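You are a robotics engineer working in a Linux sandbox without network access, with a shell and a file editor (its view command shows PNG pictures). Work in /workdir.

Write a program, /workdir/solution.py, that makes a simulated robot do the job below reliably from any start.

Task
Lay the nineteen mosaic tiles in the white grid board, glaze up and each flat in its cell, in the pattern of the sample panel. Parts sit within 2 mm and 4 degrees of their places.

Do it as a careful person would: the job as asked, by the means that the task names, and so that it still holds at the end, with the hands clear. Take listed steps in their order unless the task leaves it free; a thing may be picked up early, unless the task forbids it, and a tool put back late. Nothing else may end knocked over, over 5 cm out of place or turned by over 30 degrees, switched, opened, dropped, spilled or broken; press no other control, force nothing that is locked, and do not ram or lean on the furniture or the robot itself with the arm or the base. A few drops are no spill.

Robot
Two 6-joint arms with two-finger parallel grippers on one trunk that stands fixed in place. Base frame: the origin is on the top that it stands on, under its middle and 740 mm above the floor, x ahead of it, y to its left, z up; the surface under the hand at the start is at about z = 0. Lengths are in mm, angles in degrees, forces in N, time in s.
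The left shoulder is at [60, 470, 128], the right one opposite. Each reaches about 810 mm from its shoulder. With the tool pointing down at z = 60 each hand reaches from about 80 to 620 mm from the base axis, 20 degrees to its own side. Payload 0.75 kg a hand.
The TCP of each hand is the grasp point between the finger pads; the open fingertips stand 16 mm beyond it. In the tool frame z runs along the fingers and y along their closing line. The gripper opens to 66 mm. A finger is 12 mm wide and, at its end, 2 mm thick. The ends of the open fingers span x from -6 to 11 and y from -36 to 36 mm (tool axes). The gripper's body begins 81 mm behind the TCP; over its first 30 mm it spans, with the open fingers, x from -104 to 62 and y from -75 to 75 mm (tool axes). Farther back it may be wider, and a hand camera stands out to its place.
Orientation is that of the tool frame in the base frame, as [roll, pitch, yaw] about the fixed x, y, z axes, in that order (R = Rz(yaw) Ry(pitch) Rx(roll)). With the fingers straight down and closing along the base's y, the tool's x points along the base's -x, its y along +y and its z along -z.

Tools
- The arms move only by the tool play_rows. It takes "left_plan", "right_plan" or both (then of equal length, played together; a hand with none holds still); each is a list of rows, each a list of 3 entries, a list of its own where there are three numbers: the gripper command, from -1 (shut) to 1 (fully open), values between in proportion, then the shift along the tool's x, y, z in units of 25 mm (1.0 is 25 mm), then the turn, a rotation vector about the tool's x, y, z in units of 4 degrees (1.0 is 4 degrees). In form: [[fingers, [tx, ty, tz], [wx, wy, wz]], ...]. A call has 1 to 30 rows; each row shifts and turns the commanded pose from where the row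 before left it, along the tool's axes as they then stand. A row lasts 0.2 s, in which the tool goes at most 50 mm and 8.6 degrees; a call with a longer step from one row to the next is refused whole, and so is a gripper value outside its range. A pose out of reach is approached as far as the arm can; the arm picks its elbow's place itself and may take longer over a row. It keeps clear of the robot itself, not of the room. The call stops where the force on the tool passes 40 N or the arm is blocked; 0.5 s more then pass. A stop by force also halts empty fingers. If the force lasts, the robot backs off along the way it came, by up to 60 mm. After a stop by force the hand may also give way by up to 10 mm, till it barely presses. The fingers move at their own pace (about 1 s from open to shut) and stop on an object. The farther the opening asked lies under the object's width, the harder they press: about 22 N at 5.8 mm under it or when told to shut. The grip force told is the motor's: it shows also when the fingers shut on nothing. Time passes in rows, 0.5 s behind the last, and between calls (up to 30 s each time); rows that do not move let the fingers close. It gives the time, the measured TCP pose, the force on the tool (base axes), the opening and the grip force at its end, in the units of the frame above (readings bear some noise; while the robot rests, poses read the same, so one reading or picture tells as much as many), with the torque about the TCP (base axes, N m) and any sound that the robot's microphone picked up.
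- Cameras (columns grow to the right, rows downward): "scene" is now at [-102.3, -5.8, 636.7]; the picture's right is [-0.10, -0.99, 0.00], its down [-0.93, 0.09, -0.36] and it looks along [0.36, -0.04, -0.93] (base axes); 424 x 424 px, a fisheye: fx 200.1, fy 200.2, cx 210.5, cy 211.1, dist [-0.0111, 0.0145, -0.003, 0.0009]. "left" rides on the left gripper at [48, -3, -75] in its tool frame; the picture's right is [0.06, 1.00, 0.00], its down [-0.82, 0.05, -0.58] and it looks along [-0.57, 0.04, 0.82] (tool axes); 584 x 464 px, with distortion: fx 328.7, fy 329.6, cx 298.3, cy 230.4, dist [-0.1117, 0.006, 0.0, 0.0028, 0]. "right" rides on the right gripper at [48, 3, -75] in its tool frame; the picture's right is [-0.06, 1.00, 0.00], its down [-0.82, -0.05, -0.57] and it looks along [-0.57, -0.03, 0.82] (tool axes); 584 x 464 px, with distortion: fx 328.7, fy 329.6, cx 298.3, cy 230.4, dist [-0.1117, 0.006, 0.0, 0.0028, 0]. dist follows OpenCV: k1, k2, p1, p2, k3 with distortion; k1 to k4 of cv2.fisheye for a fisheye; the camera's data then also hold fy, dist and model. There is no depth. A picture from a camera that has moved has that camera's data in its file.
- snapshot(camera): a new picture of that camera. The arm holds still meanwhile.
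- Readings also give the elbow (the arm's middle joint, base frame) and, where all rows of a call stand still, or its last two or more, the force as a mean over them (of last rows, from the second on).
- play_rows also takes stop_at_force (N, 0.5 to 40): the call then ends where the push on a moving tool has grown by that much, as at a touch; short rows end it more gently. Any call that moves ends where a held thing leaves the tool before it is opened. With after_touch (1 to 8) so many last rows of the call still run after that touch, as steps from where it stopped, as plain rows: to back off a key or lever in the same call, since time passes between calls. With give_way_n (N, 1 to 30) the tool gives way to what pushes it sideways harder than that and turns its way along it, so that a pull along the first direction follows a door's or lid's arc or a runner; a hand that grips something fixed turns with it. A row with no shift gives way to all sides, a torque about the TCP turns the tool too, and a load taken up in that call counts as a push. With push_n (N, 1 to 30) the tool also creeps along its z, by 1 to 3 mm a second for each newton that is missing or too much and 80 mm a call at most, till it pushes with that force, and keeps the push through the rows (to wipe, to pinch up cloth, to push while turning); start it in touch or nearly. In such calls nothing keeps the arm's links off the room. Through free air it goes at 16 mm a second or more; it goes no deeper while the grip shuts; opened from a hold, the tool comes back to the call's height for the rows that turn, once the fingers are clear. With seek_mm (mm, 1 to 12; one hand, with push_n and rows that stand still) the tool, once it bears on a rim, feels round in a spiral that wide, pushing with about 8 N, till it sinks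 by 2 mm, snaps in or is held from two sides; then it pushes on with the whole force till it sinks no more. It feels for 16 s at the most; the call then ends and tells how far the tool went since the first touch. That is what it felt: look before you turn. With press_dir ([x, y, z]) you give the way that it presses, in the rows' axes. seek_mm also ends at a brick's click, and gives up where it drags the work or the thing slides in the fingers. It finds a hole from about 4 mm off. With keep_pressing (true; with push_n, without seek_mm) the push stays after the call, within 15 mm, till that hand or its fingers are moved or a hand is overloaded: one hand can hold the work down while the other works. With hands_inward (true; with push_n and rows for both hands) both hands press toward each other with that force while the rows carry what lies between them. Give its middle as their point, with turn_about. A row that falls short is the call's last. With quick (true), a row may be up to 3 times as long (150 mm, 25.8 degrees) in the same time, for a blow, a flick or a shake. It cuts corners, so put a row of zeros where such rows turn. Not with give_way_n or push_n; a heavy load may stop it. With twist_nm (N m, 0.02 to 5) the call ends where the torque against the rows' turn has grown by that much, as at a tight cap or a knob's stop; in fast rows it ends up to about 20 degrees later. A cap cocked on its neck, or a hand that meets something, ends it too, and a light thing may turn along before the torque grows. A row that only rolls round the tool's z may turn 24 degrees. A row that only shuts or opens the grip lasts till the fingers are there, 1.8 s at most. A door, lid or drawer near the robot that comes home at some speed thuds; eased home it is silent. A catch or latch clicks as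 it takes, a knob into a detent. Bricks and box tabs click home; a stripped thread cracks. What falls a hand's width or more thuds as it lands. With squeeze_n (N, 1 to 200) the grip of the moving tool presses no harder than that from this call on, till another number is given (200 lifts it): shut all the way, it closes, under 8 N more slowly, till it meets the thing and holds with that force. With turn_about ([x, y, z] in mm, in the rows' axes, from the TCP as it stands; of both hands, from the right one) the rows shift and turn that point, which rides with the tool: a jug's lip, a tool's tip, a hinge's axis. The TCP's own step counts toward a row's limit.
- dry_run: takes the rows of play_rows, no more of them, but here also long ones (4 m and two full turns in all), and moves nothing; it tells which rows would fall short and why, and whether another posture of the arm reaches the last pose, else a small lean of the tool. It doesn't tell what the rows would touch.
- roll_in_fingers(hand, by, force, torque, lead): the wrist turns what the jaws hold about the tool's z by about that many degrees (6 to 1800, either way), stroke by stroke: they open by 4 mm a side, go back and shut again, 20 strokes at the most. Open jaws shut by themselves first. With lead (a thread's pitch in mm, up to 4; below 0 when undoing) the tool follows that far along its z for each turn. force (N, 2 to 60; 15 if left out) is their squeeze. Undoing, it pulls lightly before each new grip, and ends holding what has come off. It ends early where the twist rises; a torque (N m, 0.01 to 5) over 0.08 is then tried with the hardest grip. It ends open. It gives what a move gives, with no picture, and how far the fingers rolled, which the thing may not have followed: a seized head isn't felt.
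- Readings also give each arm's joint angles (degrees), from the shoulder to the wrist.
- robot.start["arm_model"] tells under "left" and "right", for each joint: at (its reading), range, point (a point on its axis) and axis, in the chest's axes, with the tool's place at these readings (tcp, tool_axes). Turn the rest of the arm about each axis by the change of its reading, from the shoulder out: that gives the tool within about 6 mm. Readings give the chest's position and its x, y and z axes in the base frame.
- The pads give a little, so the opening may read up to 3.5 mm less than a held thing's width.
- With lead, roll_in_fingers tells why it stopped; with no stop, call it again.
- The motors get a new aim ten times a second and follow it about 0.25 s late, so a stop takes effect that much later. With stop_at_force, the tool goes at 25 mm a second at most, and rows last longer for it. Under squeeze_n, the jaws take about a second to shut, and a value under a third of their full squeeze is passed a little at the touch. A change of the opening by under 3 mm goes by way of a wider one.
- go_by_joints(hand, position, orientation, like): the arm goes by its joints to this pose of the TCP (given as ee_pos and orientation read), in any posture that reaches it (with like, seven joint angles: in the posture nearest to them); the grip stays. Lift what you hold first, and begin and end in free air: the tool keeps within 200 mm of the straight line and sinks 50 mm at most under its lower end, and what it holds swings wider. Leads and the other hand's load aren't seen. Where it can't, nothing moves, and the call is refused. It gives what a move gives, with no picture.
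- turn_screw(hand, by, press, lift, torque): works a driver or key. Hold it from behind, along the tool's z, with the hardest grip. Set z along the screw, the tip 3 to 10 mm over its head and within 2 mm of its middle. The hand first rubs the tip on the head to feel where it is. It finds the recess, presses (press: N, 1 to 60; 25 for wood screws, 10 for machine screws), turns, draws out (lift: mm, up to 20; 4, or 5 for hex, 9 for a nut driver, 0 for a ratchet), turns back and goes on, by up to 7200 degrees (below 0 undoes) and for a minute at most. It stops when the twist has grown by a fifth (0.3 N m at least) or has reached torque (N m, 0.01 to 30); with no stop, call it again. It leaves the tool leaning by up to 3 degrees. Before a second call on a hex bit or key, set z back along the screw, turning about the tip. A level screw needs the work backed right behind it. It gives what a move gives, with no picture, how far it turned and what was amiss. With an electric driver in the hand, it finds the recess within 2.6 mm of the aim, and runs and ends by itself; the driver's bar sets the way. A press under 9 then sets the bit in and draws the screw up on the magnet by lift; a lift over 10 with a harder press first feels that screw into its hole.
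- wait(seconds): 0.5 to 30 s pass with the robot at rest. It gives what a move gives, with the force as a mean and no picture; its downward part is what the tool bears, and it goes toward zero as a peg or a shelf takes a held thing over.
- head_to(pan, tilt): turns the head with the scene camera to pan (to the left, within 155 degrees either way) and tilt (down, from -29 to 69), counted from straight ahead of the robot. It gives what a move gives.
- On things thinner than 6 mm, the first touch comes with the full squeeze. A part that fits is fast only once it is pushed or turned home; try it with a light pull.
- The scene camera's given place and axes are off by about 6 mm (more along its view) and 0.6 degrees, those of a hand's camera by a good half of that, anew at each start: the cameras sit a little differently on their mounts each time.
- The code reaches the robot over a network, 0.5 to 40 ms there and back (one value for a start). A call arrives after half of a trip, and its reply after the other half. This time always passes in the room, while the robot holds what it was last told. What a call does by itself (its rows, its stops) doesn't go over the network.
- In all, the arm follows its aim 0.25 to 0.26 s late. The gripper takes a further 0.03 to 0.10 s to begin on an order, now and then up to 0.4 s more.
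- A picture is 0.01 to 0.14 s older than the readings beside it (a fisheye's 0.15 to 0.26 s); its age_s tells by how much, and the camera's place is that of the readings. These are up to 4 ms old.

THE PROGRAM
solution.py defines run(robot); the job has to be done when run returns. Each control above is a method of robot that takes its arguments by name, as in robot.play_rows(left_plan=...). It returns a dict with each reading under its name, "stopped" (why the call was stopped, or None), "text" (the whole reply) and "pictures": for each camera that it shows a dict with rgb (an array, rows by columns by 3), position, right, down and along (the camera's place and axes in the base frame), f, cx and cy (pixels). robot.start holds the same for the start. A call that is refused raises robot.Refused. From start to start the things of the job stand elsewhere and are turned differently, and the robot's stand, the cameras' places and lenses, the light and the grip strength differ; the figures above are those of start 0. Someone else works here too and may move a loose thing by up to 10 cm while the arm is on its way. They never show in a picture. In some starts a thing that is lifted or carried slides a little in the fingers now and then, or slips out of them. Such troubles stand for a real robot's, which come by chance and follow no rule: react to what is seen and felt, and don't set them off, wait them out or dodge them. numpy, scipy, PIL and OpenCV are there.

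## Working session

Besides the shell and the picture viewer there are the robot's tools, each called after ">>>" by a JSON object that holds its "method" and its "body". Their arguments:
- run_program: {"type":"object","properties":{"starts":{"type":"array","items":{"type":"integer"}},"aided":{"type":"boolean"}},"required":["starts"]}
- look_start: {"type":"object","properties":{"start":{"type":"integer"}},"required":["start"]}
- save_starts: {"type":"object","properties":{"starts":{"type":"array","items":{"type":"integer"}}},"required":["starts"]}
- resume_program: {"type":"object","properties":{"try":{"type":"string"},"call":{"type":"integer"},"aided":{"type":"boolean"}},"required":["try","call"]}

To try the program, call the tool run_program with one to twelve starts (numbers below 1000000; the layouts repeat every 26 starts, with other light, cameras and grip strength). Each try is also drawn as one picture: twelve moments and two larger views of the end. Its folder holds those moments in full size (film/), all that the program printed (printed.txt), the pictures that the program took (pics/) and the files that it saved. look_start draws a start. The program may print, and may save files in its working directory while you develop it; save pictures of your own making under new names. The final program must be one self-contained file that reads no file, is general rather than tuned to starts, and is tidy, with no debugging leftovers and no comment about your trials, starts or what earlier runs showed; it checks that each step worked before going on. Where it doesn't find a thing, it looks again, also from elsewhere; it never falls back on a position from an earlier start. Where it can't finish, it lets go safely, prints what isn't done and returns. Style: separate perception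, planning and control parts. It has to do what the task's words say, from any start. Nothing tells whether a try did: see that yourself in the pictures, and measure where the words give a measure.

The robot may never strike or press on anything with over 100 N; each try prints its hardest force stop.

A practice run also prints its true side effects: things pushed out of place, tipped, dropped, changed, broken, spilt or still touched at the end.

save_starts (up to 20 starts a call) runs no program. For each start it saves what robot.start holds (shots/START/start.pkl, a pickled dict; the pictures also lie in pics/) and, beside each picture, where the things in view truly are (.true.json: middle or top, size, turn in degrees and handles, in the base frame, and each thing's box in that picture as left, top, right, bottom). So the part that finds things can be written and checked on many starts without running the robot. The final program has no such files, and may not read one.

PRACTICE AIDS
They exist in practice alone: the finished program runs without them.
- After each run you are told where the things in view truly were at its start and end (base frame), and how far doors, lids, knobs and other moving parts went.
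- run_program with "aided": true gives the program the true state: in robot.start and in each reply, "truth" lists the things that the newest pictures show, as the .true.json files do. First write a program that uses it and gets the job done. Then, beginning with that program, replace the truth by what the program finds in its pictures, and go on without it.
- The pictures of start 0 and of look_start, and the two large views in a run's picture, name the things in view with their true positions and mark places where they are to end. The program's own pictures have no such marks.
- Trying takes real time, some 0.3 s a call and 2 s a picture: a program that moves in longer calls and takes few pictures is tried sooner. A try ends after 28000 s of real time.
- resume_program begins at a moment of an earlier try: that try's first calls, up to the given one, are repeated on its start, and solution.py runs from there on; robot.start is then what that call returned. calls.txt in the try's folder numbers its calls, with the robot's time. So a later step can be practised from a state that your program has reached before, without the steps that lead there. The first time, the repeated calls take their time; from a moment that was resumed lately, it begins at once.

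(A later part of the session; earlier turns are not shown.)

```bash
cd /workdir; cat src/a_geometry.py src/b1_camera.py src/b2_models.py
```

```text
import itertools
from collections import Counter
from dataclasses import dataclass, field, replace
from functools import cached_property

import cv2
import numpy as np
from scipy.optimize import least_squares
from scipy.spatial.distance import cdist
from scipy.spatial.transform import Rotation

# ======================================================================
# Geometry. Lengths are in mm, angles in radians, poses are 4 x 4 matrices.
# ======================================================================

DEG = np.pi / 180
SIDES = ("left", "right")


def pose(position=(0, 0, 0), rotation=None):
    result = np.eye(4)
    result[:3, 3] = position
    if rotation is not None:
        result[:3, :3] = rotation
    return result


def turn(axis, angle):
    """The pose that turns about the x, y or z axis (0, 1 or 2)."""
    i, j = (axis + 1) % 3, (axis + 2) % 3
    result = np.eye(4)
    result[i, i] = result[j, j] = np.cos(angle)
    result[j, i] = np.sin(angle)
    result[i, j] = -result[j, i]
    return result


def shift(x=0.0, y=0.0, z=0.0):
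    return pose((x, y, z))


def inverse(frame):
    return pose(-frame[:3, :3].T @ frame[:3, 3], frame[:3, :3].T)


def apply(frame, points):
    return np.asarray(points, float) @ frame[:3, :3].T + frame[:3, 3]


def motion(vector):
    """The pose of a shift (first three numbers) and a rotation vector (last three)."""
    return pose(vector[:3], cv2.Rodrigues(np.array(vector[3:], float))[0])


def rotation_vector(rotation):
    return Rotation.from_matrix(rotation[:3, :3]).as_rotvec()


def difference(target, origin):
    """Shift and rotation vector, in the outer axes, that lead from origin to target."""
    return np.r_[target[:3, 3] - origin[:3, 3], rotation_vector(target[:3, :3] @ origin[:3, :3].T)]


def wrap(angle, period=2 * np.pi):
    return (angle + period / 2) % period - period / 2


def unit(vectors):
    return vectors / (np.linalg.norm(vectors, axis=-1, keepdims=True) + 1e-12)


def yaw_of(frame):
    return np.arctan2(-frame[0, 1], frame[1, 1])


def tilt_of(frame):
    return np.arccos(min(1.0, abs(frame[2, 2])))


def tool_down(position, yaw, pitch=0.0):
    """A tool that points down, its camera facing along yaw; pitch lifts the camera."""
    return pose(position) @ turn(2, yaw) @ turn(1, np.pi + pitch)


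class Kinematics:
    """Closed-form model of one arm: waist, shoulder, elbow and a three-joint wrist."""

    UPPER, ELBOW_OFFSET, FOREARM, HAND = 300.0, 60.0, 300.0, 199.7
    LOW = np.array([-170, -98, 28, -80, 14, -166]) * DEG
    HIGH = np.array([170, 66, 170, 80, 120, 166]) * DEG

    def __init__(self, shoulder):
        self.shoulder = np.array(shoulder, float)

    def forward(self, q):
        return (pose(self.shoulder) @ turn(2, q[0]) @ turn(1, q[1])
                @ shift(self.ELBOW_OFFSET, 0, self.UPPER) @ turn(1, q[2] - np.pi / 2)
                @ shift(self.FOREARM) @ turn(0, q[3]) @ turn(1, q[4]) @ turn(0, q[5])
                @ shift(self.HAND) @ turn(1, np.pi / 2))

    def joints(self, tool):
        """Joint angles for a tool pose; the arm is stretched if the pose is too far."""
        wrist = tool[:3, 3] - self.HAND * tool[:3, 2] - self.shoulder
        radius, span = np.hypot(wrist[0], wrist[1]), np.linalg.norm(wrist)
        upper = np.hypot(self.UPPER, self.ELBOW_OFFSET)
        bend = (upper ** 2 + span ** 2 - self.FOREARM ** 2) / (2 * upper * span)
        lean = np.arctan2(radius, wrist[2]) - np.arccos(np.clip(bend, -1, 1))
        waist = np.arctan2(wrist[1], wrist[0])
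        shoulder = lean - np.arctan2(self.ELBOW_OFFSET, self.UPPER)
        forearm = np.arctan2(radius - upper * np.sin(lean), wrist[2] - upper * np.cos(lean))
        w = (turn(2, waist) @ turn(1, forearm - np.pi / 2)).T[:3, :3] @ (tool @ turn(1, -np.pi / 2))[:3, :3]
        return np.array([waist, shoulder, forearm - shoulder, np.arctan2(w[1, 0], -w[2, 0]),
                         np.arccos(np.clip(w[0, 0], -1, 1)), np.arctan2(w[0, 1], w[0, 2])])

    def leeway(self, q):
        """How far the joint that is nearest to its limit can still turn."""
        return min((q - self.LOW).min(), (self.HIGH - q).min())

    def jacobian(self, q, point):
        """Motion of a point of the tool, and the tool's turn, for each joint."""
        at = self.forward(q) @ point
        return np.column_stack([difference(self.forward(q + 1e-5 * e) @ point, at) / 1e-5 for e in np.eye(6)])

    def levers(self, q):
        """Level distances (m) from the shoulder, elbow and wrist to the tool."""
        hand = self.HAND * (np.cos(q[4]) * np.sin(q[1] + q[2]) + np.sin(q[4]) * np.cos(q[3]) * np.cos(q[1] + q[2]))
        forearm = self.FOREARM * np.sin(q[1] + q[2])
        upper = self.UPPER * np.sin(q[1]) + self.ELBOW_OFFSET * np.cos(q[1])
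        return np.array([upper, forearm, hand]) / 1000

    def error(self, q, terms):
        """True minus read joint angles, from six offsets and the give of three joints under gravity."""
        upper, forearm, hand = self.levers(q)
        give = terms[6:] * [upper + 0.6 * forearm + 0.3 * hand, forearm + 0.5 * hand, hand]
        return terms[:6] + [0, give[0], give[1], 0, give[2], 0]

    def polar(self, tool):
        """Azimuth, radius and height about the shoulder, and the tool's yaw from that azimuth."""
        x, y, _ = tool[:3, 3] - self.shoulder
        azimuth, roll = np.arctan2(y, x), self.joints(tool)[5]
        return np.array([azimuth, np.hypot(x, y), tool[2, 3], wrap(yaw_of(tool) - azimuth + roll) - roll])

    def from_polar(self, azimuth, radius, z, yaw):
        return shift(*self.shoulder[:2]) @ turn(2, azimuth) @ shift(radius, 0, z) @ turn(2, yaw)

    def sweep(self, start, end, step, angle_step=6 * DEG):
        """Poses from start to end on a spiral about the shoulder, without winding the wrist up."""
        a, b = self.polar(start), self.polar(end)
        lean_a, lean_b = (turn(2, -yaw_of(t))[:3, :3] @ t[:3, :3] for t in (start, end))
        lean = rotation_vector(lean_b @ lean_a.T)
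        d = b - a
        length = np.linalg.norm([d[0] * max(a[1], b[1]), d[1], d[2]])
        angle = np.hypot(max(abs(d[0] + d[3]), abs(d[3])), np.linalg.norm(lean))
        count = int(1.2 * max(length / step, angle / angle_step)) + 1
        shares = np.arange(1, count + 1) / count
        return [self.from_polar(*(a + t * d)) @ motion(np.r_[0, 0, 0, t * lean]) @ pose(rotation=lean_a)
                for t in shares - 0.1 * np.sin(2 * np.pi * shares)]

    def elbow(self, q):
        return apply(pose(self.shoulder) @ turn(2, q[0]) @ turn(1, q[1]), (0, 0, self.UPPER))


# ======================================================================
# Perception: pictures and the fitting of edge models to them
# ======================================================================

class View:
    """A picture with its lens and the pose of its camera; cast is the camera's tint on white things."""

    def __init__(self, picture, cast=1.0):
        self.rgb = np.ascontiguousarray(np.divide(picture["rgb"], cast), dtype=np.float32)
        self.smooth = cv2.GaussianBlur(self.rgb, (0, 0), 0.7)
        self.height, self.width = self.rgb.shape[:2]
        self.focal = np.array([picture["f"], picture.get("fy", picture["f"])])
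        self.centre = np.array([picture["cx"], picture["cy"]])
        self.fisheye = picture.get("model") == "fisheye"
        self.distortion = np.array(picture.get("dist", np.zeros(5)), float)
        u, _, v = np.linalg.svd(np.column_stack([picture[k] for k in ("right", "down", "along")]))
        self.camera = pose(picture["position"], u @ v)
        self.hidden = np.zeros((self.height, self.width), np.uint8)

    def pixels(self, points):
        """Pixels of points that are given in the camera's own frame."""
        x, y, z = points[..., 0], points[..., 1], points[..., 2]
        if self.fisheye:
            radius = np.hypot(x, y) + 1e-9
            angle = np.arctan2(radius, z)
            scale = angle * np.polyval(np.r_[self.distortion[::-1], 1], angle ** 2) / radius
            return np.stack([x * scale, y * scale], -1) * self.focal + self.centre
        k1, k2, p1, p2, k3 = self.distortion
        x, y = x / np.maximum(z, 1.0), y / np.maximum(z, 1.0)
        r2 = np.minimum(x * x + y * y, 2.5)
        scale = 1 + r2 * (k1 + r2 * (k2 + r2 * k3))
        bent = np.stack([x * scale + 2 * p1 * x * y + p2 * (r2 + 2 * x * x),
                         y * scale + p1 * (r2 + 2 * y * y) + 2 * p2 * x * y], -1)
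        return bent * self.focal + self.centre

    def project(self, points, frame=np.eye(4)):
        return self.pixels(apply(inverse(self.camera) @ frame, points))

    def rays(self, pixels):
        """Directions, in the base frame, in which pixels look."""
        matrix = np.array([[self.focal[0], 0, self.centre[0]], [0, self.focal[1], self.centre[1]], [0, 0, 1]])
        undistort = cv2.fisheye.undistortPoints if self.fisheye else cv2.undistortPoints
        flat = undistort(np.array(pixels, float).reshape(-1, 1, 2), matrix, self.distortion)[:, 0]
        return unit(np.c_[flat, np.ones(len(flat))]) @ self.camera[:3, :3].T

    def onto_level(self, pixels, z):
        rays, eye = self.rays(pixels), self.camera[:3, 3]
        return eye + rays * ((z - eye[2]) / np.minimum(rays[:, 2], -0.05))[:, None]

    def sample(self, pixels, image=None, border=cv2.BORDER_REPLICATE):
        image = self.smooth if image is None else image
        grid = np.clip(pixels, -9999, 9999).astype(np.float32)
        grid = grid.reshape(-1, grid.shape[-2], 2)
        values = cv2.remap(image, grid[..., 0], grid[..., 1], cv2.INTER_LINEAR, borderMode=border)
        return values.reshape(pixels.shape[:-1] + image.shape[2:])

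    def sees(self, pixels, hidden=None):
        hidden = self.hidden if hidden is None else hidden
        column, row = np.round(np.clip(pixels, -9999, 9999)).astype(int).reshape(-1, 2).T
        inside = (column > 2) & (row > 2) & (column < self.width - 3) & (row < self.height - 3)
        free = hidden[np.clip(row, 0, self.height - 1), np.clip(column, 0, self.width - 1)] == 0
        return (inside & free).reshape(pixels.shape[:-1])

    def hide(self, outline, frame, margin, mask=None):
        """Marks the picture of a convex body as hidden."""
        mask = self.hidden if mask is None else mask
        points = apply(inverse(self.camera) @ frame, outline)
        if points[:, 2].min() > 5:
            hull = cv2.convexHull(np.round(np.clip(self.pixels(points), -4000, 4000)).astype(np.int32))
            cv2.fillConvexPoly(mask, hull, 1)
            if margin:
                cv2.polylines(mask, [hull], True, 1, 2 * margin)


STEP, FALL, BAND, RISE = range(4)
GREY = (1 / 3, 1 / 3, 1 / 3)


@dataclass
class Edges:
    """Points on the edges of a model. Going outward the picture changes in any way (STEP), loses
    a tint (FALL), turns brighter (RISE), or lacks the tint from the inner to the outer point (BAND)."""
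    inner: np.ndarray
    outer: np.ndarray
    along: np.ndarray
    outward: np.ndarray
    kind: np.ndarray
    tint: np.ndarray
    label: np.ndarray
    slack: np.ndarray

    @classmethod
    def of(cls, inner, along, outward, kind, outer=None, tint=GREY, label=0, slack=0.0):
        count = len(inner)
        rows = [np.broadcast_to(a, (count, 3)) for a in (inner, inner if outer is None else outer, along, outward)]
        return cls(*rows, np.broadcast_to(kind, count), np.broadcast_to(tint, (count, 3)),
                   np.broadcast_to(label, count), np.broadcast_to(slack, count))

    @classmethod
    def join(cls, parts):
        return cls(*(np.concatenate(column) for column in zip(*(vars(p).values() for p in parts))))

    def __getitem__(self, index):
        return Edges(*(column[index] for column in vars(self).values()))

    def __len__(self):
        return len(self.inner)

    def moved(self, frame):
        rotation = frame[:3, :3].T
        return Edges(apply(frame, self.inner), apply(frame, self.outer), self.along @ rotation,
                     self.outward @ rotation, self.kind, self.tint, self.label, self.slack)


@dataclass
class Fit:
    frame: np.ndarray
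    edges: Edges
    support: np.ndarray
    covariance: np.ndarray

    @property
    def score(self):
        return float(self.support.mean()) if len(self.support) else 0.0


def edge_response(view, frame, edges, reach):
    """For each edge point: its pixel, its outward normal, and how well the picture shows that
    kind of edge at each offset along the normal."""
    at = view.project(edges.inner, frame)
    tangent = unit(view.project(edges.inner + edges.along, frame) - at)
    normal = tangent[:, ::-1] * [1, -1]
    normal *= np.sign(np.sum(normal * (view.project(edges.inner + edges.outward, frame) - at), 1))[:, None]
    band = np.clip(np.sum(normal * (view.project(edges.outer, frame) - at), 1), 0, 30)
    offsets = np.arange(-reach, reach + 0.01, 0.5)

    def slope(start):
        across = at[:, None] + normal[:, None] * (start[:, None] + np.arange(-reach - 1, reach + 1.01, 0.5))[..., None]
        colours = np.mean([view.sample(across + k * tangent[:, None]) for k in (-2, 0, 2)], 0)
        return colours[:, 4:] - colours[:, :-4], (colours[:, 4:] + colours[:, :-4]) / 2

    spread = np.where(edges.kind == BAND, np.maximum(2.6 - band, 0) / 2, 0)
    change, level = slope(-spread)
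    fall = -np.sum(change * edges.tint[:, None], 2) / (level.mean(2) + 30)
    chroma = change - level * (change.sum(2) / (level.sum(2) + 1))[..., None]
    step = np.sqrt(np.mean(change ** 2 + 3 * chroma ** 2, 2)) / (level.mean(2) + 30)
    change, level = slope(band + spread)
    rise = change.mean(2) / (level.mean(2) + 30)
    fall, rise = np.maximum(fall, 0), np.maximum(rise, 0)
    kind = edges.kind[:, None]
    dark_band = 0.7 * np.sqrt(fall * rise) + 0.25 * fall + 0.05 * rise
    strength = np.select([kind == STEP, kind == FALL, kind == BAND], [step, fall, dark_band], rise)
    return at, normal, offsets, strength


def best_offsets(offsets, strength, width):
    """The most likely peak of each response, and how distinct it is (0 to 1)."""
    peak = np.zeros_like(strength, bool)
    peak[:, 1:-1] = (strength[:, 1:-1] >= strength[:, :-2]) & (strength[:, 1:-1] > strength[:, 2:])
    liked = peak * np.sqrt(strength) * np.exp(-0.5 * (offsets / width) ** 2)
    rows, k = np.arange(len(strength)), np.clip(liked.argmax(1), 1, len(offsets) - 2)
    before, top, after = (strength[rows, k + d] for d in (-1, 0, 1))
    fine = np.clip(0.5 * (before - after) / np.minimum(before - 2 * top + after, -1e-9), -0.5, 0.5)
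    return offsets[k] + 0.5 * fine, peak[rows, k] * top ** 2 / (top ** 2 + 0.04 ** 2)


def fit_model(view, model, frame, spread, reaches, prior=None, pivot=np.eye(4)):
    """Moves a model so that its edges lie on the picture's. model(frame) gives the visible edges;
    spread holds the standard deviations of the prior pose, about the pivot in the model's frame."""
    prior = frame if prior is None else prior
    stiffness = np.diag(1 / np.square(spread))
    covariance = np.linalg.inv(stiffness)
    for reach in reaches:
        edges = model(frame)
        if len(edges) < 4:
            return Fit(frame, edges, np.zeros(len(edges)), covariance)
        at, normal, offsets, strength = edge_response(view, frame, edges, reach)
        offset, clarity = best_offsets(offsets, strength, 0.7 * reach)
        wanted = np.sum(at * normal, 1) + offset
        local = apply(inverse(pivot), edges.inner)
        frame = frame @ pivot
        slopes = np.column_stack([np.sum((view.project(local, frame @ motion(e * h)) - at) * normal, 1) / h
                                  for e, h in zip(np.eye(6), [0.01] * 3 + [1e-4] * 3)])
        noise = np.hypot(1.0, edges.slack * np.linalg.norm(slopes[:, :3], axis=1))
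        for scale in np.geomspace(max(reach / 2, 1.0), max(reach / 8, 0.8), 4):
            residual = wanted - np.sum(view.project(local, frame) * normal, 1)
            weight = clarity / (1 + (residual / (scale * noise)) ** 2) ** 1.5 / noise ** 2
            pull = inverse(frame) @ prior @ pivot
            covariance = np.linalg.inv(slopes.T @ (slopes * weight[:, None]) + stiffness)
            frame = frame @ motion(covariance @ (slopes.T @ (weight * residual)
                                                 + stiffness @ np.r_[pull[:3, 3], rotation_vector(pull)]))
        residual = wanted - np.sum(view.project(local, frame) * normal, 1)
        frame = frame @ inverse(pivot)
    return Fit(frame, edges, clarity * np.exp(-0.5 * (residual / (1.2 * noise)) ** 2), covariance)


# ======================================================================
# Perception: the shapes of the fingers, a tile and the grid board
# ======================================================================

FINGERTIP = np.array([4.4, 0.0, 16.0])      # middle of the fingers' ends, in the tool's frame
FINGERTIP_WIDTH = 10.0
FINGER_BACK = np.array([0.225, 0.38, -1.0])  # the edges of a finger, from its end toward the hand
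FINGER_PALM = np.array([-0.335, 0.085, -1.0])

TILE_RADIUS = 25.5                           # middle to flat side
TILE_THICKNESS = 10.5                        # a tile's frame lies in the middle of its glazed top
GLAZE_DEPTH = 2.3
GLAZE_ROUNDING = 2.2
GLAZES = {"white": GREY, "green": (0.12, 0.62, 0.26), "blue": (0.06, 0.33, 0.61), "orange": (0.6, 0.35, 0.05)}

PITCH = 55.2                                 # the board's frame lies on the floor of its middle cell
BOARD_HALF = np.array([150.0, 140.0])
BOARD_FLOOR = 16.0
RIB = np.array([[-1.7, 0.0], [-0.5, 3.6], [0.5, 3.6], [1.7, 0.0]])

FLATS = np.array([[np.cos(a), np.sin(a), 0] for a in np.arange(6) * 60 * DEG])
UP = np.array([0.0, 0.0, 1.0])
CELLS = np.array([a * FLATS[0] + b * FLATS[1] for a in range(-2, 3) for b in range(-2, 3) if abs(a + b) <= 2]) * PITCH
NEIGHBOURS = [[next((j for j, other in enumerate(CELLS) if np.linalg.norm(cell + PITCH * flat - other) < 1), None)
               for flat in FLATS] for cell in CELLS]


def hexagon(radius, z=0.0):
    return (FLATS + np.roll(FLATS, 1, 0)) * radius * 2 / 3 + z * UP


TILE_BODY = np.r_[hexagon(TILE_RADIUS), hexagon(TILE_RADIUS, -TILE_THICKNESS)]


def seat(cell):
    """Pose, in the board's frame, of a tile that lies in a cell."""
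    return pose(CELLS[cell] + TILE_THICKNESS * UP)


def finger_corners(width, sign):
    half = FINGERTIP_WIDTH / 2
    return FINGERTIP + [half, sign * width / 2, 0], FINGERTIP + [-half, sign * width / 2, 0]


def finger_edges(width):
    parts, steps = [], (np.arange(8)[:, None] + 0.7) / 8.4
    for sign in (-1, 1):
        mirror = np.array([1, sign, 1])
        front, rear = finger_corners(width, sign)
        for start, run, outward in ((front + [0, 0.2 * sign, 0], 20 * FINGER_BACK, (1, 1, 0)),
                                    (front - [1, 0, 0], rear - front + [2, 0, 0], (0, -1, 0)),
                                    (rear, 25 * FINGER_PALM, (-1, -1, 0))):
            parts.append(Edges.of(start + steps * run * mirror, unit(run * mirror), mirror * outward, RISE))
    return Edges.join(parts)


def finger_outline(width, sign):
    mirror = np.array([1, sign, 1])
    front, rear = finger_corners(width, sign)
    back = np.array([0, 20, 40, 60, 80])[:, None]
    return np.r_[front + back * FINGER_BACK * mirror, rear + back * FINGER_PALM * mirror,
                 [rear + [-20, sign * 45, -75]]]


def tile_edges(eye, colour, near_kind, count=7, slack=0.0):
    """The outline of a tile as seen from a point in its frame. A brown side that faces the eye shows
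    as a BAND on the table, by its foot (RISE) in the air, and by its top (FALL) in the board."""
    side = np.repeat(np.arange(6), count)
    normal = FLATS[side]
    along = np.cross(UP, normal)
    rim = np.tile(np.linspace(-11, 11, count), 6)[:, None] * along + normal * TILE_RADIUS
    beyond = normal @ eye - TILE_RADIUS
    slant = np.arctan2(np.maximum(-beyond, 0), eye[2] + GLAZE_DEPTH)[:, None]
    top = rim - normal * GLAZE_ROUNDING * (1 - np.cos(slant)) + UP * (GLAZE_ROUNDING * np.sin(slant) - GLAZE_DEPTH)
    foot = rim - UP * TILE_THICKNESS
    inner = np.where(beyond[:, None] > 0, foot, top) if near_kind == RISE else top
    far_kind, tint = STEP, GLAZES[colour]
    if near_kind == FALL and colour != "white":
        far_kind, tint = FALL, 1.4 * unit(np.subtract(tint, GREY))
    return Edges.of(inner, along, normal, np.where(beyond > 0.06 * eye[2], near_kind, far_kind), foot, tint, side, slack)


def rib_edges(eye, taken):
    """The ribs that have no tile beside them, as dark bands seen from a point in the board's frame."""
    ribs = np.array([(i, k) for i in range(len(CELLS)) for k, j in enumerate(NEIGHBOURS[i])
                     if (j is None or j > i) and i not in taken and j not in taken], int).reshape(-1, 2)
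    cell, side = np.repeat(ribs, 4, 0).T
    normal = FLATS[side]
    along = np.cross(UP, normal)
    middle = CELLS[cell] + normal * PITCH / 2 + along * np.tile([-9, -3, 3, 9], len(ribs))[:, None]
    bearing = (RIB[:, 0] - np.sum((eye - middle) * normal, 1)[:, None]) / (eye[2] - RIB[:, 1])
    first, last = RIB[bearing.argmin(1)], RIB[bearing.argmax(1)]
    return Edges.of(middle + normal * first[:, :1] + UP * first[:, 1:], along, normal, BAND,
                    middle + normal * last[:, :1] + UP * last[:, 1:], label=-1)


def rim_edges():
    parts = []
    for axis, sign in itertools.product((0, 1), (-1, 1)):
        outward, along = sign * np.eye(3)[axis], np.eye(3)[1 - axis]
        points = outward * (BOARD_HALF[axis] - 0.4) + np.linspace(-130, 130, 18)[:, None] * along
        parts.append(Edges.of(points, along, outward, STEP, label=-2, slack=0.8))
    return Edges.join(parts)


def board_edges(view, frame, laid, doubtful=()):
    """The visible edges of the board with its tiles (laid maps cells to colours)."""
    eye = apply(inverse(frame), view.camera[:3, 3])
    covered = view.hidden.copy()
    for cell in [*laid, *doubtful]:
        view.hide(TILE_BODY, frame @ seat(cell), 3, covered)
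    low = Edges.join([rib_edges(eye, {*laid, *doubtful}), rim_edges()])
    parts = [low[view.sees(view.project(low.inner, frame), covered) & view.sees(view.project(low.outer, frame), covered)]]
    for cell, colour in laid.items():
        rim = tile_edges(eye - seat(cell)[:3, 3], colour, FALL, 4, 0.35).moved(seat(cell))
        rim.label = np.full(len(rim), cell)
        parts.append(rim[view.sees(view.project(rim.inner, frame))])
    edges = Edges.join(parts)
    return edges[apply(inverse(view.camera) @ frame, edges.inner)[:, 2] > 30]


def fit_board(view, frame, laid, spread, reaches, doubtful=(), pivot=np.eye(4), prior=None):
    return fit_model(view, lambda f: board_edges(view, f, laid, doubtful), frame, spread, reaches, prior, pivot)


def fit_tile(view, frame, colour, spread, reaches, prior=None, near_kind=BAND):
    def model(f):
        edges = tile_edges(apply(inverse(f), view.camera[:3, 3]), colour, near_kind)
        return edges[view.sees(view.project(edges.inner, f))]
    return fit_model(view, model, frame, spread, reaches, prior)


def fit_fingers(view, tool, width, spread=5.0):
    """Where the tool truly is in a hand camera's picture; the cameras sit loosely on their mounts."""
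    edges = finger_edges(width)
    starts = [tool @ shift(0, y, z) for y, z in ((0, 0), (-4, 0), (4, 0), (0, -6), (0, 6))]
    fits = [fit_model(view, lambda f: edges, start, [spread] * 3 + [0.002] * 3, (20, 10, 5, 3), tool) for start in starts]
    return max(fits, key=lambda fit: fit.score)


def hide_fingers(view, tool, width, margin=5):
    for sign in (-1, 1):
        view.hide(finger_outline(width, sign), tool, margin)
```

```bash
cd /workdir; cat src/b3_search.py
```

```text
# ======================================================================
# Perception: finding the board, the sample panel and the loose tiles
# ======================================================================

PANEL = shift(z=146) @ turn(2, -90 * DEG) @ turn(0, 65 * DEG)   # the pattern's middle over the table
PANEL_BOX = np.array([[-158, -175, -200], [158, 190, 6]])
TILE_LEVEL = 18.0                                               # rough height of a loose tile's top
LEANING = 9 * DEG
STEEPEST = 37 * DEG                                             # at which a tile can lean on a batt
ALONG_STEP = 6.0                                                # between the places looked at along a flat side


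@dataclass(eq=False)
class Tile:
    frame: np.ndarray
    colour: str
    distance: float                                             # from the camera that saw it
    clutter: np.ndarray = field(default_factory=lambda: np.zeros((6, 5)))   # how occupied it looks along each side
    setbacks: list = field(default_factory=list)                # tool poses of the grips that failed

    @property
    def place(self):
        return self.frame[:3, 3]

    def neighbours(self, frames):
        return [frame for frame in frames if frame is not self.frame and np.linalg.norm(frame[:2, 3] - self.place[:2]) < 80]


def contrast(view):
    """Near 1 where a line or a border runs through the picture, near 0 on plain surfaces."""
    logs = np.log(view.rgb + 20)
    variance = cv2.GaussianBlur(logs ** 2, (0, 0), 0.9) - cv2.GaussianBlur(logs, (0, 0), 0.9) ** 2
    return np.tanh(np.sqrt(np.maximum(variance, 0).mean(2)) / 0.1)


def lattice_pattern():
    """Points on the joints of the nineteen hexagons, and points inside them."""
    joints = np.array([cell + flat * PITCH / 2 + np.cross(UP, flat) * along
                       for cell in CELLS for flat in FLATS for along in (-8, 8)])
    return np.unique(joints.round(1) + 0.0, axis=0), np.concatenate([CELLS + 8 * flat for flat in FLATS[::2]])


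def best_place(view, lines, plain, corners, yaws, step=3.0):
    """The place and yaw on the table at which a pattern of lines and plain spots shows best."""
    points = np.r_[lines, plain]
    weights = np.r_[np.full(len(lines), 1 / len(lines)), np.full(len(plain), -1 / len(plain))]
    heights = np.round(points[:, 2] / 2) * 2
    margin = int(np.linalg.norm(points[:, :2], axis=1).max() / step) + 2
    rows, columns = ((np.subtract(corners[1], corners[0])) / step).astype(int)
    grid = np.dstack(np.mgrid[-margin:rows + margin, -margin:columns + margin]) * step + corners[0]
    image = contrast(view)
    plans = {z: view.sample(view.project(np.dstack([grid, np.full(grid.shape[:2], z)])), image) for z in set(heights)}
    best = -np.inf, None
    for yaw in yaws:
        cells = np.round(apply(turn(2, yaw), points)[:, :2] / step).astype(int) + margin
        score = sum(np.float32(w) * plans[z][i:i + rows, j:j + columns] for w, z, (i, j) in zip(weights, heights, cells))
        if score.max() > best[0]:
            i, j = np.unravel_index(score.argmax(), score.shape)
            best = float(score.max()), shift(*grid[i + margin, j + margin]) @ turn(2, yaw)
    return best


def find_board(view, yaws):
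    """The board's rough pose in the scene camera's picture, or None."""
    joints, inside = lattice_pattern()
    signs = np.array(list(itertools.product((-1, 1), (-1, 1), (0,))))
    margins = np.concatenate([signs * spot for spot in ((105, 115, 0), (132, 120, 0), (132, 85, 0))])
    lines, plain = np.r_[joints, rim_edges().inner[::2]], np.r_[inside, margins]
    score, frame = best_place(view, lines + (BOARD_FLOOR + 2) * UP, plain + BOARD_FLOOR * UP,
                              ((130, -320), (600, 320)), yaws)
    return frame @ shift(z=BOARD_FLOOR) if score > 0.2 else None


def find_panel(view):
    """The pose of the sample panel's pattern in the scene camera's picture, or None."""
    joints, inside = lattice_pattern()
    score, frame = best_place(view, apply(PANEL, joints), apply(PANEL, inside),
                              ((380, -380), (760, 380)), np.arange(-24, 25, 2) * DEG)
    return frame @ PANEL if score > 0.2 else None


def face_colour(view, frame, radius=13):
    pixels = view.project(np.r_[hexagon(radius), hexagon(radius / 2), [np.zeros(3)]], frame)
    seen = view.sees(pixels)
    return np.median(view.sample(pixels)[seen if seen.any() else ~seen], 0)


def glaze_of(colour, white):
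    """Names a glaze; white is how a white thing would look in its place."""
    red, green, blue = colour / white
    if red > 1.45 * green and red > 2.2 * blue:
        return "orange"
    if green > 1.22 * red and green > 1.08 * blue:
        return "green"
    return "blue" if blue > 1.22 * red or green < 0.56 else "white"


def read_pattern(view, panel):
    """The glaze of each cell of the sample panel."""
    colours = np.array([face_colour(view, panel @ pose(cell)) for cell in CELLS])
    white = colours[colours.min(1).argmax()]
    return [glaze_of(colour, white) for colour in colours]


def plain_patches(view):
    """Outlines, in pixels, of even and convex patches of about a tile's size."""
    logs = np.log(cv2.GaussianBlur(view.rgb, (0, 0), 1.0) + 20)
    grey = logs.mean(2, keepdims=True)
    channels = np.dstack([grey, 1.5 * (logs - grey)])
    slope = np.sqrt(np.sum(cv2.Sobel(channels, -1, 1, 0) ** 2 + cv2.Sobel(channels, -1, 0, 1) ** 2, 2)) / 8
    for limit in (0.05, 0.032, 0.02, 0.013, 0.009):
        even = cv2.morphologyEx(((slope < limit) & (view.hidden == 0)).astype(np.uint8), cv2.MORPH_OPEN, np.ones((5, 5)))
        contours, tree = cv2.findContours(even, cv2.RETR_CCOMP, cv2.CHAIN_APPROX_SIMPLE)
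        for contour, links in zip(contours, tree[0] if contours else ()):
            area, hull = cv2.contourArea(contour), cv2.convexHull(contour)
            if links[3] < 0 and area > 150 and area > 0.8 * cv2.contourArea(hull):
                outline = hull[:, 0].astype(float)
                outline += 3 * unit(outline - outline.mean(0))
                if 800 < cv2.contourArea(view.onto_level(outline, TILE_LEVEL)[:, :2].astype(np.float32)) < 4200:
                    yield outline


def tile_guesses(view, outline):
    """Poses of a tile with this outline: lying flat, and the two ways of leaning."""
    ground = view.onto_level(outline, TILE_LEVEL)[:, :2]
    moments = cv2.moments(ground.astype(np.float32))
    middle = np.array([moments["m10"], moments["m01"]]) / moments["m00"]
    spreads, axes = np.linalg.eigh(np.array([[moments["mu20"], moments["mu11"]], [moments["mu11"], moments["mu02"]]]))
    stretch = axes * np.sqrt(spreads / moments["m00"]) @ axes.T / (0.527 * TILE_RADIUS)
    angles = np.arange(72) * 5 * DEG
    extent = ((ground - middle) @ np.linalg.inv(stretch) @ [np.cos(angles), np.sin(angles)]).max(0)
    flat = pose((*middle, TILE_LEVEL)) @ turn(2, np.angle(-extent @ np.exp(6j * angles)) / 6)
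    corners = hexagon(TILE_RADIUS)
    shown = np.c_[(corners @ flat[:3, :3].T)[:, :2] @ stretch + middle, np.full(6, TILE_LEVEL)]
    shown = apply(inverse(view.camera), shown)
    _, turns, _, _ = cv2.solvePnPGeneric(corners, shown[:, :2] / shown[:, 2:], np.eye(3), None, flags=cv2.SOLVEPNP_IPPE)
    leaning = [pose(flat[:3, 3], view.camera[:3, :3] @ cv2.Rodrigues(t)[0]) for t in turns]
    return flat, [frame for frame in leaning if frame[2, 2] > np.cos(50 * DEG)]


def levelled(frame):
    return pose(frame[:3, 3]) @ turn(2, yaw_of(frame))


def best_tile_fit(view, guesses, colour, spread):
    """Fits a loose tile, which lies flat unless leaning explains its outline clearly better."""
    scale = view.focal[0] / np.linalg.norm(guesses[0][:3, 3] - view.camera[:3, 3])
    reaches = np.geomspace(max(1.5 * spread * scale, 5), 3, 5)
    flat = fit_tile(view, levelled(guesses[0]), colour, [8, 8, 8, 1.2 * DEG, 1.2 * DEG, 0.3], reaches)
    free = max((fit_tile(view, guess, colour, [8, 8, 8, 0.25, 0.25, 0.3], reaches) for guess in guesses),
               key=lambda fit: fit.score)
    if tilt_of(free.frame) > STEEPEST and is_tile(flat):
        return flat
    if tilt_of(free.frame) < LEANING:
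        flat = max(flat, fit_tile(view, levelled(free.frame), colour, [8, 8, 8, 1.2 * DEG, 1.2 * DEG, 0.3], (4, 3, 3)),
                   key=lambda fit: fit.score)
        return flat if free.score < flat.score + 0.12 else free
    return flat if free.score < flat.score + 0.04 else free


def is_tile(fit):
    sides = [fit.support[fit.edges.label == side] for side in range(6)]
    clear = sum(len(side) >= 3 and side.mean() > 0.45 for side in sides)
    return fit.score > 0.62 and clear >= 5 and tilt_of(fit.frame) < 48 * DEG and -8 < fit.frame[2, 3] < 55


def surroundings(view, frame):
    """Colours beside each flat side of a tile, where a finger would pass the height of a batt."""
    spots = np.array([[[flat * out + np.cross(UP, flat) * step * ALONG_STEP + 4.5 * UP for out in (33, 36, 39)]
                       for step in range(-2, 3)] for flat in FLATS])
    pixels = view.project(spots, frame)
    return view.sample(pixels), view.sees(pixels)


def glaze_seen(view, frame):
    colours, seen = surroundings(view, frame)
    ground = np.percentile(colours[seen].max(1), 75) if seen.any() else 150.0
    return glaze_of(face_colour(view, frame), ground * 1.1)


def describe(view, frame, colour):
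    """A tile's record. What rises over the table beside it, a batt or the board, is brighter than the table."""
    colours, seen = surroundings(view, frame)
    light = colours[..., 1]
    raised = seen & (light > 1.2 * np.percentile(light, 45))
    on_table = tilt_of(frame) < LEANING and frame[2, 3] < TILE_LEVEL + 1
    return Tile(frame, colour, np.linalg.norm(frame[:3, 3] - view.camera[:3, 3]), raised.mean(2) * on_table)


def find_tiles(view, wanted):
    """The tiles in a hand camera's picture, as far as wanted(pose, colour) asks for them."""
    found = []
    for outline in plain_patches(view):
        flat, leaning = tile_guesses(view, outline)
        place = flat[:3, 3]
        near = [(fit, colour) for fit, colour in found if np.linalg.norm(fit.frame[:2, 3] - place[:2]) < 22]
        if np.linalg.norm(place - view.camera[:3, 3]) > 520 or any(fit.score > 0.85 for fit, _ in near):
            continue
        colour = glaze_seen(view, flat)
        if not wanted(flat, colour):
            continue
        fit = best_tile_fit(view, [flat] + leaning, colour, 3)
        if is_tile(fit) and wanted(fit.frame, colour) and all(fit.score > other.score for other, _ in near):
            found = [pair for pair in found if not any(pair[0] is other for other, _ in near)] + [(fit, colour)]
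    return [describe(view, fit.frame, colour) for fit, colour in found]


def refit_tile(view, frame, colour, spread):
    """Fits a loose tile near a known pose; None if it isn't there."""
    fit = best_tile_fit(view, [frame], colour, spread)
    return fit.frame if is_tile(fit) and np.linalg.norm(fit.frame[:3, 3] - frame[:3, 3]) < 3 * spread + 3 else None


def fit_held(view, tool, held, colour, settled):
    """Pose of the tile in the fingers, which square it up but let it slide and swing; or None.
    A settled pose is kept unless the picture shows that the tile has moved."""
    def attempt(slide, swing, reaches):
        start = tool @ shift(*slide) @ held @ motion(np.r_[0, 0, 0, held[1, :3] * swing])
        return fit_tile(view, start, colour, [3, 3, 3, 0.1, 0.1, 0.04], reaches, near_kind=RISE)

    if settled:
        fit = fit_tile(view, tool @ held, colour, [0.15] * 3 + [0.003] * 3, (3, 3), near_kind=RISE)
        trace('held kept', round(fit.score, 2), difference(fit.frame, tool @ held)[:3])
        if fit.score > 0.66 and np.linalg.norm(difference(fit.frame, tool @ held)[:3]) < 0.35:
            return held
    fit = attempt((0, 0, 0), 0, (8, 5, 3, 3))
    if fit.score < 0.85:
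        starts = itertools.product(((0, 0, 0), (-6, 0, 0), (6, 0, 0), (0, 0, 4)), (0, -0.25, 0.25))
        fit = max([fit] + [attempt(*start, (14, 8, 5, 3, 3)) for start in starts], key=lambda fit: fit.score)
    trace('held fit', round(fit.score, 2), len(fit.edges))
    return inverse(tool) @ fit.frame if fit.score > 0.6 and len(fit.edges) > 24 else None


def locate_board(view, guess, laid, radius, doubtful=()):
    """The board's exact pose, searched for within a radius of a guess; or None."""
    def attempt(start, rough):
        scale = view.focal[0] / (view.camera[2, 3] - BOARD_FLOOR) / 1.3
        spread = [rough] * 3 + [rough * 0.003 + 0.01] * 3
        reaches = np.geomspace(max(rough * scale, 4), 3, 5 if rough > 3 else 2)
        return fit_board(view, start, laid, spread, reaches, doubtful, pivot)

    def merit(fit):
        return (fit.support.sum() + 3) / (len(fit.edges) + 10)

    pivot = pose(apply(inverse(guess), view.onto_level([view.centre], BOARD_FLOOR)[0]) * [1, 1, 0])
    fit = attempt(guess, 5)
    if fit.score < 0.8 or radius > 15:
        starts = [cell * 0.26 for cell in CELLS if np.linalg.norm(cell) * 0.26 <= max(radius, 15)]
        fit = max([fit] + [attempt(guess @ pose(start), 11) for start in starts], key=merit)
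    for _ in range(3):
        rival = max((attempt(fit.frame @ pose(PITCH * flat), 1) for flat in FLATS), key=merit)
        if merit(rival) < merit(fit) + 0.02:
            break
        fit = rival
    fit = attempt(fit.frame, 2)
    offset = np.linalg.norm((fit.frame @ pivot)[:3, 3] - (guess @ pivot)[:3, 3])
    trace('board fit', round(fit.score, 2), len(fit.edges), 'rival', round(merit(rival) - merit(fit), 2), 'offset', round(offset, 1))
    return fit if fit.score > 0.62 and len(fit.edges) > (40 if offset > 4 else 22) and offset < radius + 10 else None


def cell_taken_for(view, board, laid, frame, colour):
    """The cell, empty or with its tile laid, that looks like a loose tile in this pose; or None."""
    eye, seen = apply(inverse(board), [view.camera[:3, 3], frame[:3, 3]])
    if abs(wrap(yaw_of(frame) - yaw_of(board), 60 * DEG)) < 8 * DEG:
        for cell, middle in enumerate(CELLS):
            level = TILE_THICKNESS if cell in laid else 1.5
            hit = eye + (seen - eye) * (eye[2] - level) / (eye[2] - seen[2])
            if np.linalg.norm(hit[:2] - middle[:2]) < 8 and colour == laid.get(cell, "white"):
                return cell
    return None


def parallax(eye, place):
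    """How far a point at a place seems to shift over the ground for each mm that it is raised."""
    return (place - eye)[:2] / (eye - place)[2]


def apparent_offset(view, place, colour):
    """Shift and turn from a place to a tile that is taken to lie level at its height; or None."""
    def attempt(start):
        return fit_tile(view, place @ pose(start), colour, [3, 3, 0.1, 0.004, 0.004, 0.08], (6, 4, 3, 3), near_kind=FALL)

    fit = attempt(np.zeros(3))
    if fit.score < 0.82:
        rival = max(map(attempt, CELLS * 4 / PITCH), key=lambda fit: fit.score)
        fit = rival if rival.score > fit.score + 0.05 else fit
    offset = inverse(place) @ fit.frame
    trace('apparent', colour, round(fit.score, 2), len(fit.edges), offset[:2, 3], round(yaw_of(offset) / DEG, 1))
    return np.r_[offset[:2, 3], yaw_of(offset)] if fit.score > 0.5 and len(fit.edges) > 28 else None


def parallaxes(sights, cell):
    return [parallax(apply(inverse(board), view.camera[:3, 3]), seat(cell)[:3, 3]) for view, board in sights]


def shows_depth(sights, cell):
    """Whether two pictures both show a cell whole, steeply enough, and from different directions."""
    slopes = parallaxes(sights, cell)
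    return (all(view.sees(view.project(hexagon(TILE_RADIUS), board @ seat(cell))).all() for view, board in sights)
            and np.linalg.norm(slopes, axis=1).max() < 1.3 and np.linalg.norm(slopes[0] - slopes[1]) > 0.45)


def seating(sights, cell, colour):
    """The pose of a tile relative to its seat, from two pictures with the board's pose in each;
    None if no tile is near it. The height comes from the parallax between the pictures."""
    offsets = [apparent_offset(view, board @ seat(cell), colour) for view, board in sights]
    if any(offset is None for offset in offsets):
        return None
    slopes = parallaxes(sights, cell)
    base = slopes[0] - slopes[1]
    height = (offsets[0] - offsets[1])[:2] @ base / (base @ base)
    x, y, yaw = np.mean(offsets, 0) - np.r_[height * np.mean(slopes, 0), 0]
    return shift(x, y, height) @ turn(2, yaw) if -3.5 < height < 9 else None


def is_seated(offset, slack):
    return (offset is not None and np.hypot(*offset[:2, 3]) < 1.5 * slack and abs(offset[2, 3]) < 1.3 * slack
            and abs(yaw_of(offset)) < 3.5 * DEG)


def calibrate(sightings, board):
    """Each arm's joint errors, and the board's pose, from sightings of the board. A sighting is
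    (side, kinematics, joints as read, pose of the tool in the board's frame)."""
    joint_spread = np.array([1.5, 0.8, 0.8, 3.0, 1.2, 3.0, 1.0, 1.0, 1.0]) * DEG
    spread = np.r_[joint_spread, joint_spread, 10, 10, 1.2 * DEG]
    noise = np.array([0.6] * 3 + [0.2 * DEG] * 3)

    def unpack(scaled):
        values = scaled * spread
        return dict(zip(SIDES, values[:18].reshape(2, 9))), board @ shift(*values[18:20]) @ turn(2, values[20])

    def residuals(scaled):
        errors, frame = unpack(scaled)
        return np.r_[np.ravel([difference(frame @ tool, kin.forward(q + kin.error(q, errors[side]))) / noise
                               for side, kin, q, tool in sightings]), scaled]

    result = least_squares(residuals, np.zeros(len(spread)), loss="soft_l1", f_scale=2.0, xtol=1e-4, ftol=1e-4)
    return (*unpack(result.x), np.abs(result.fun[:-len(spread)]).max())
```

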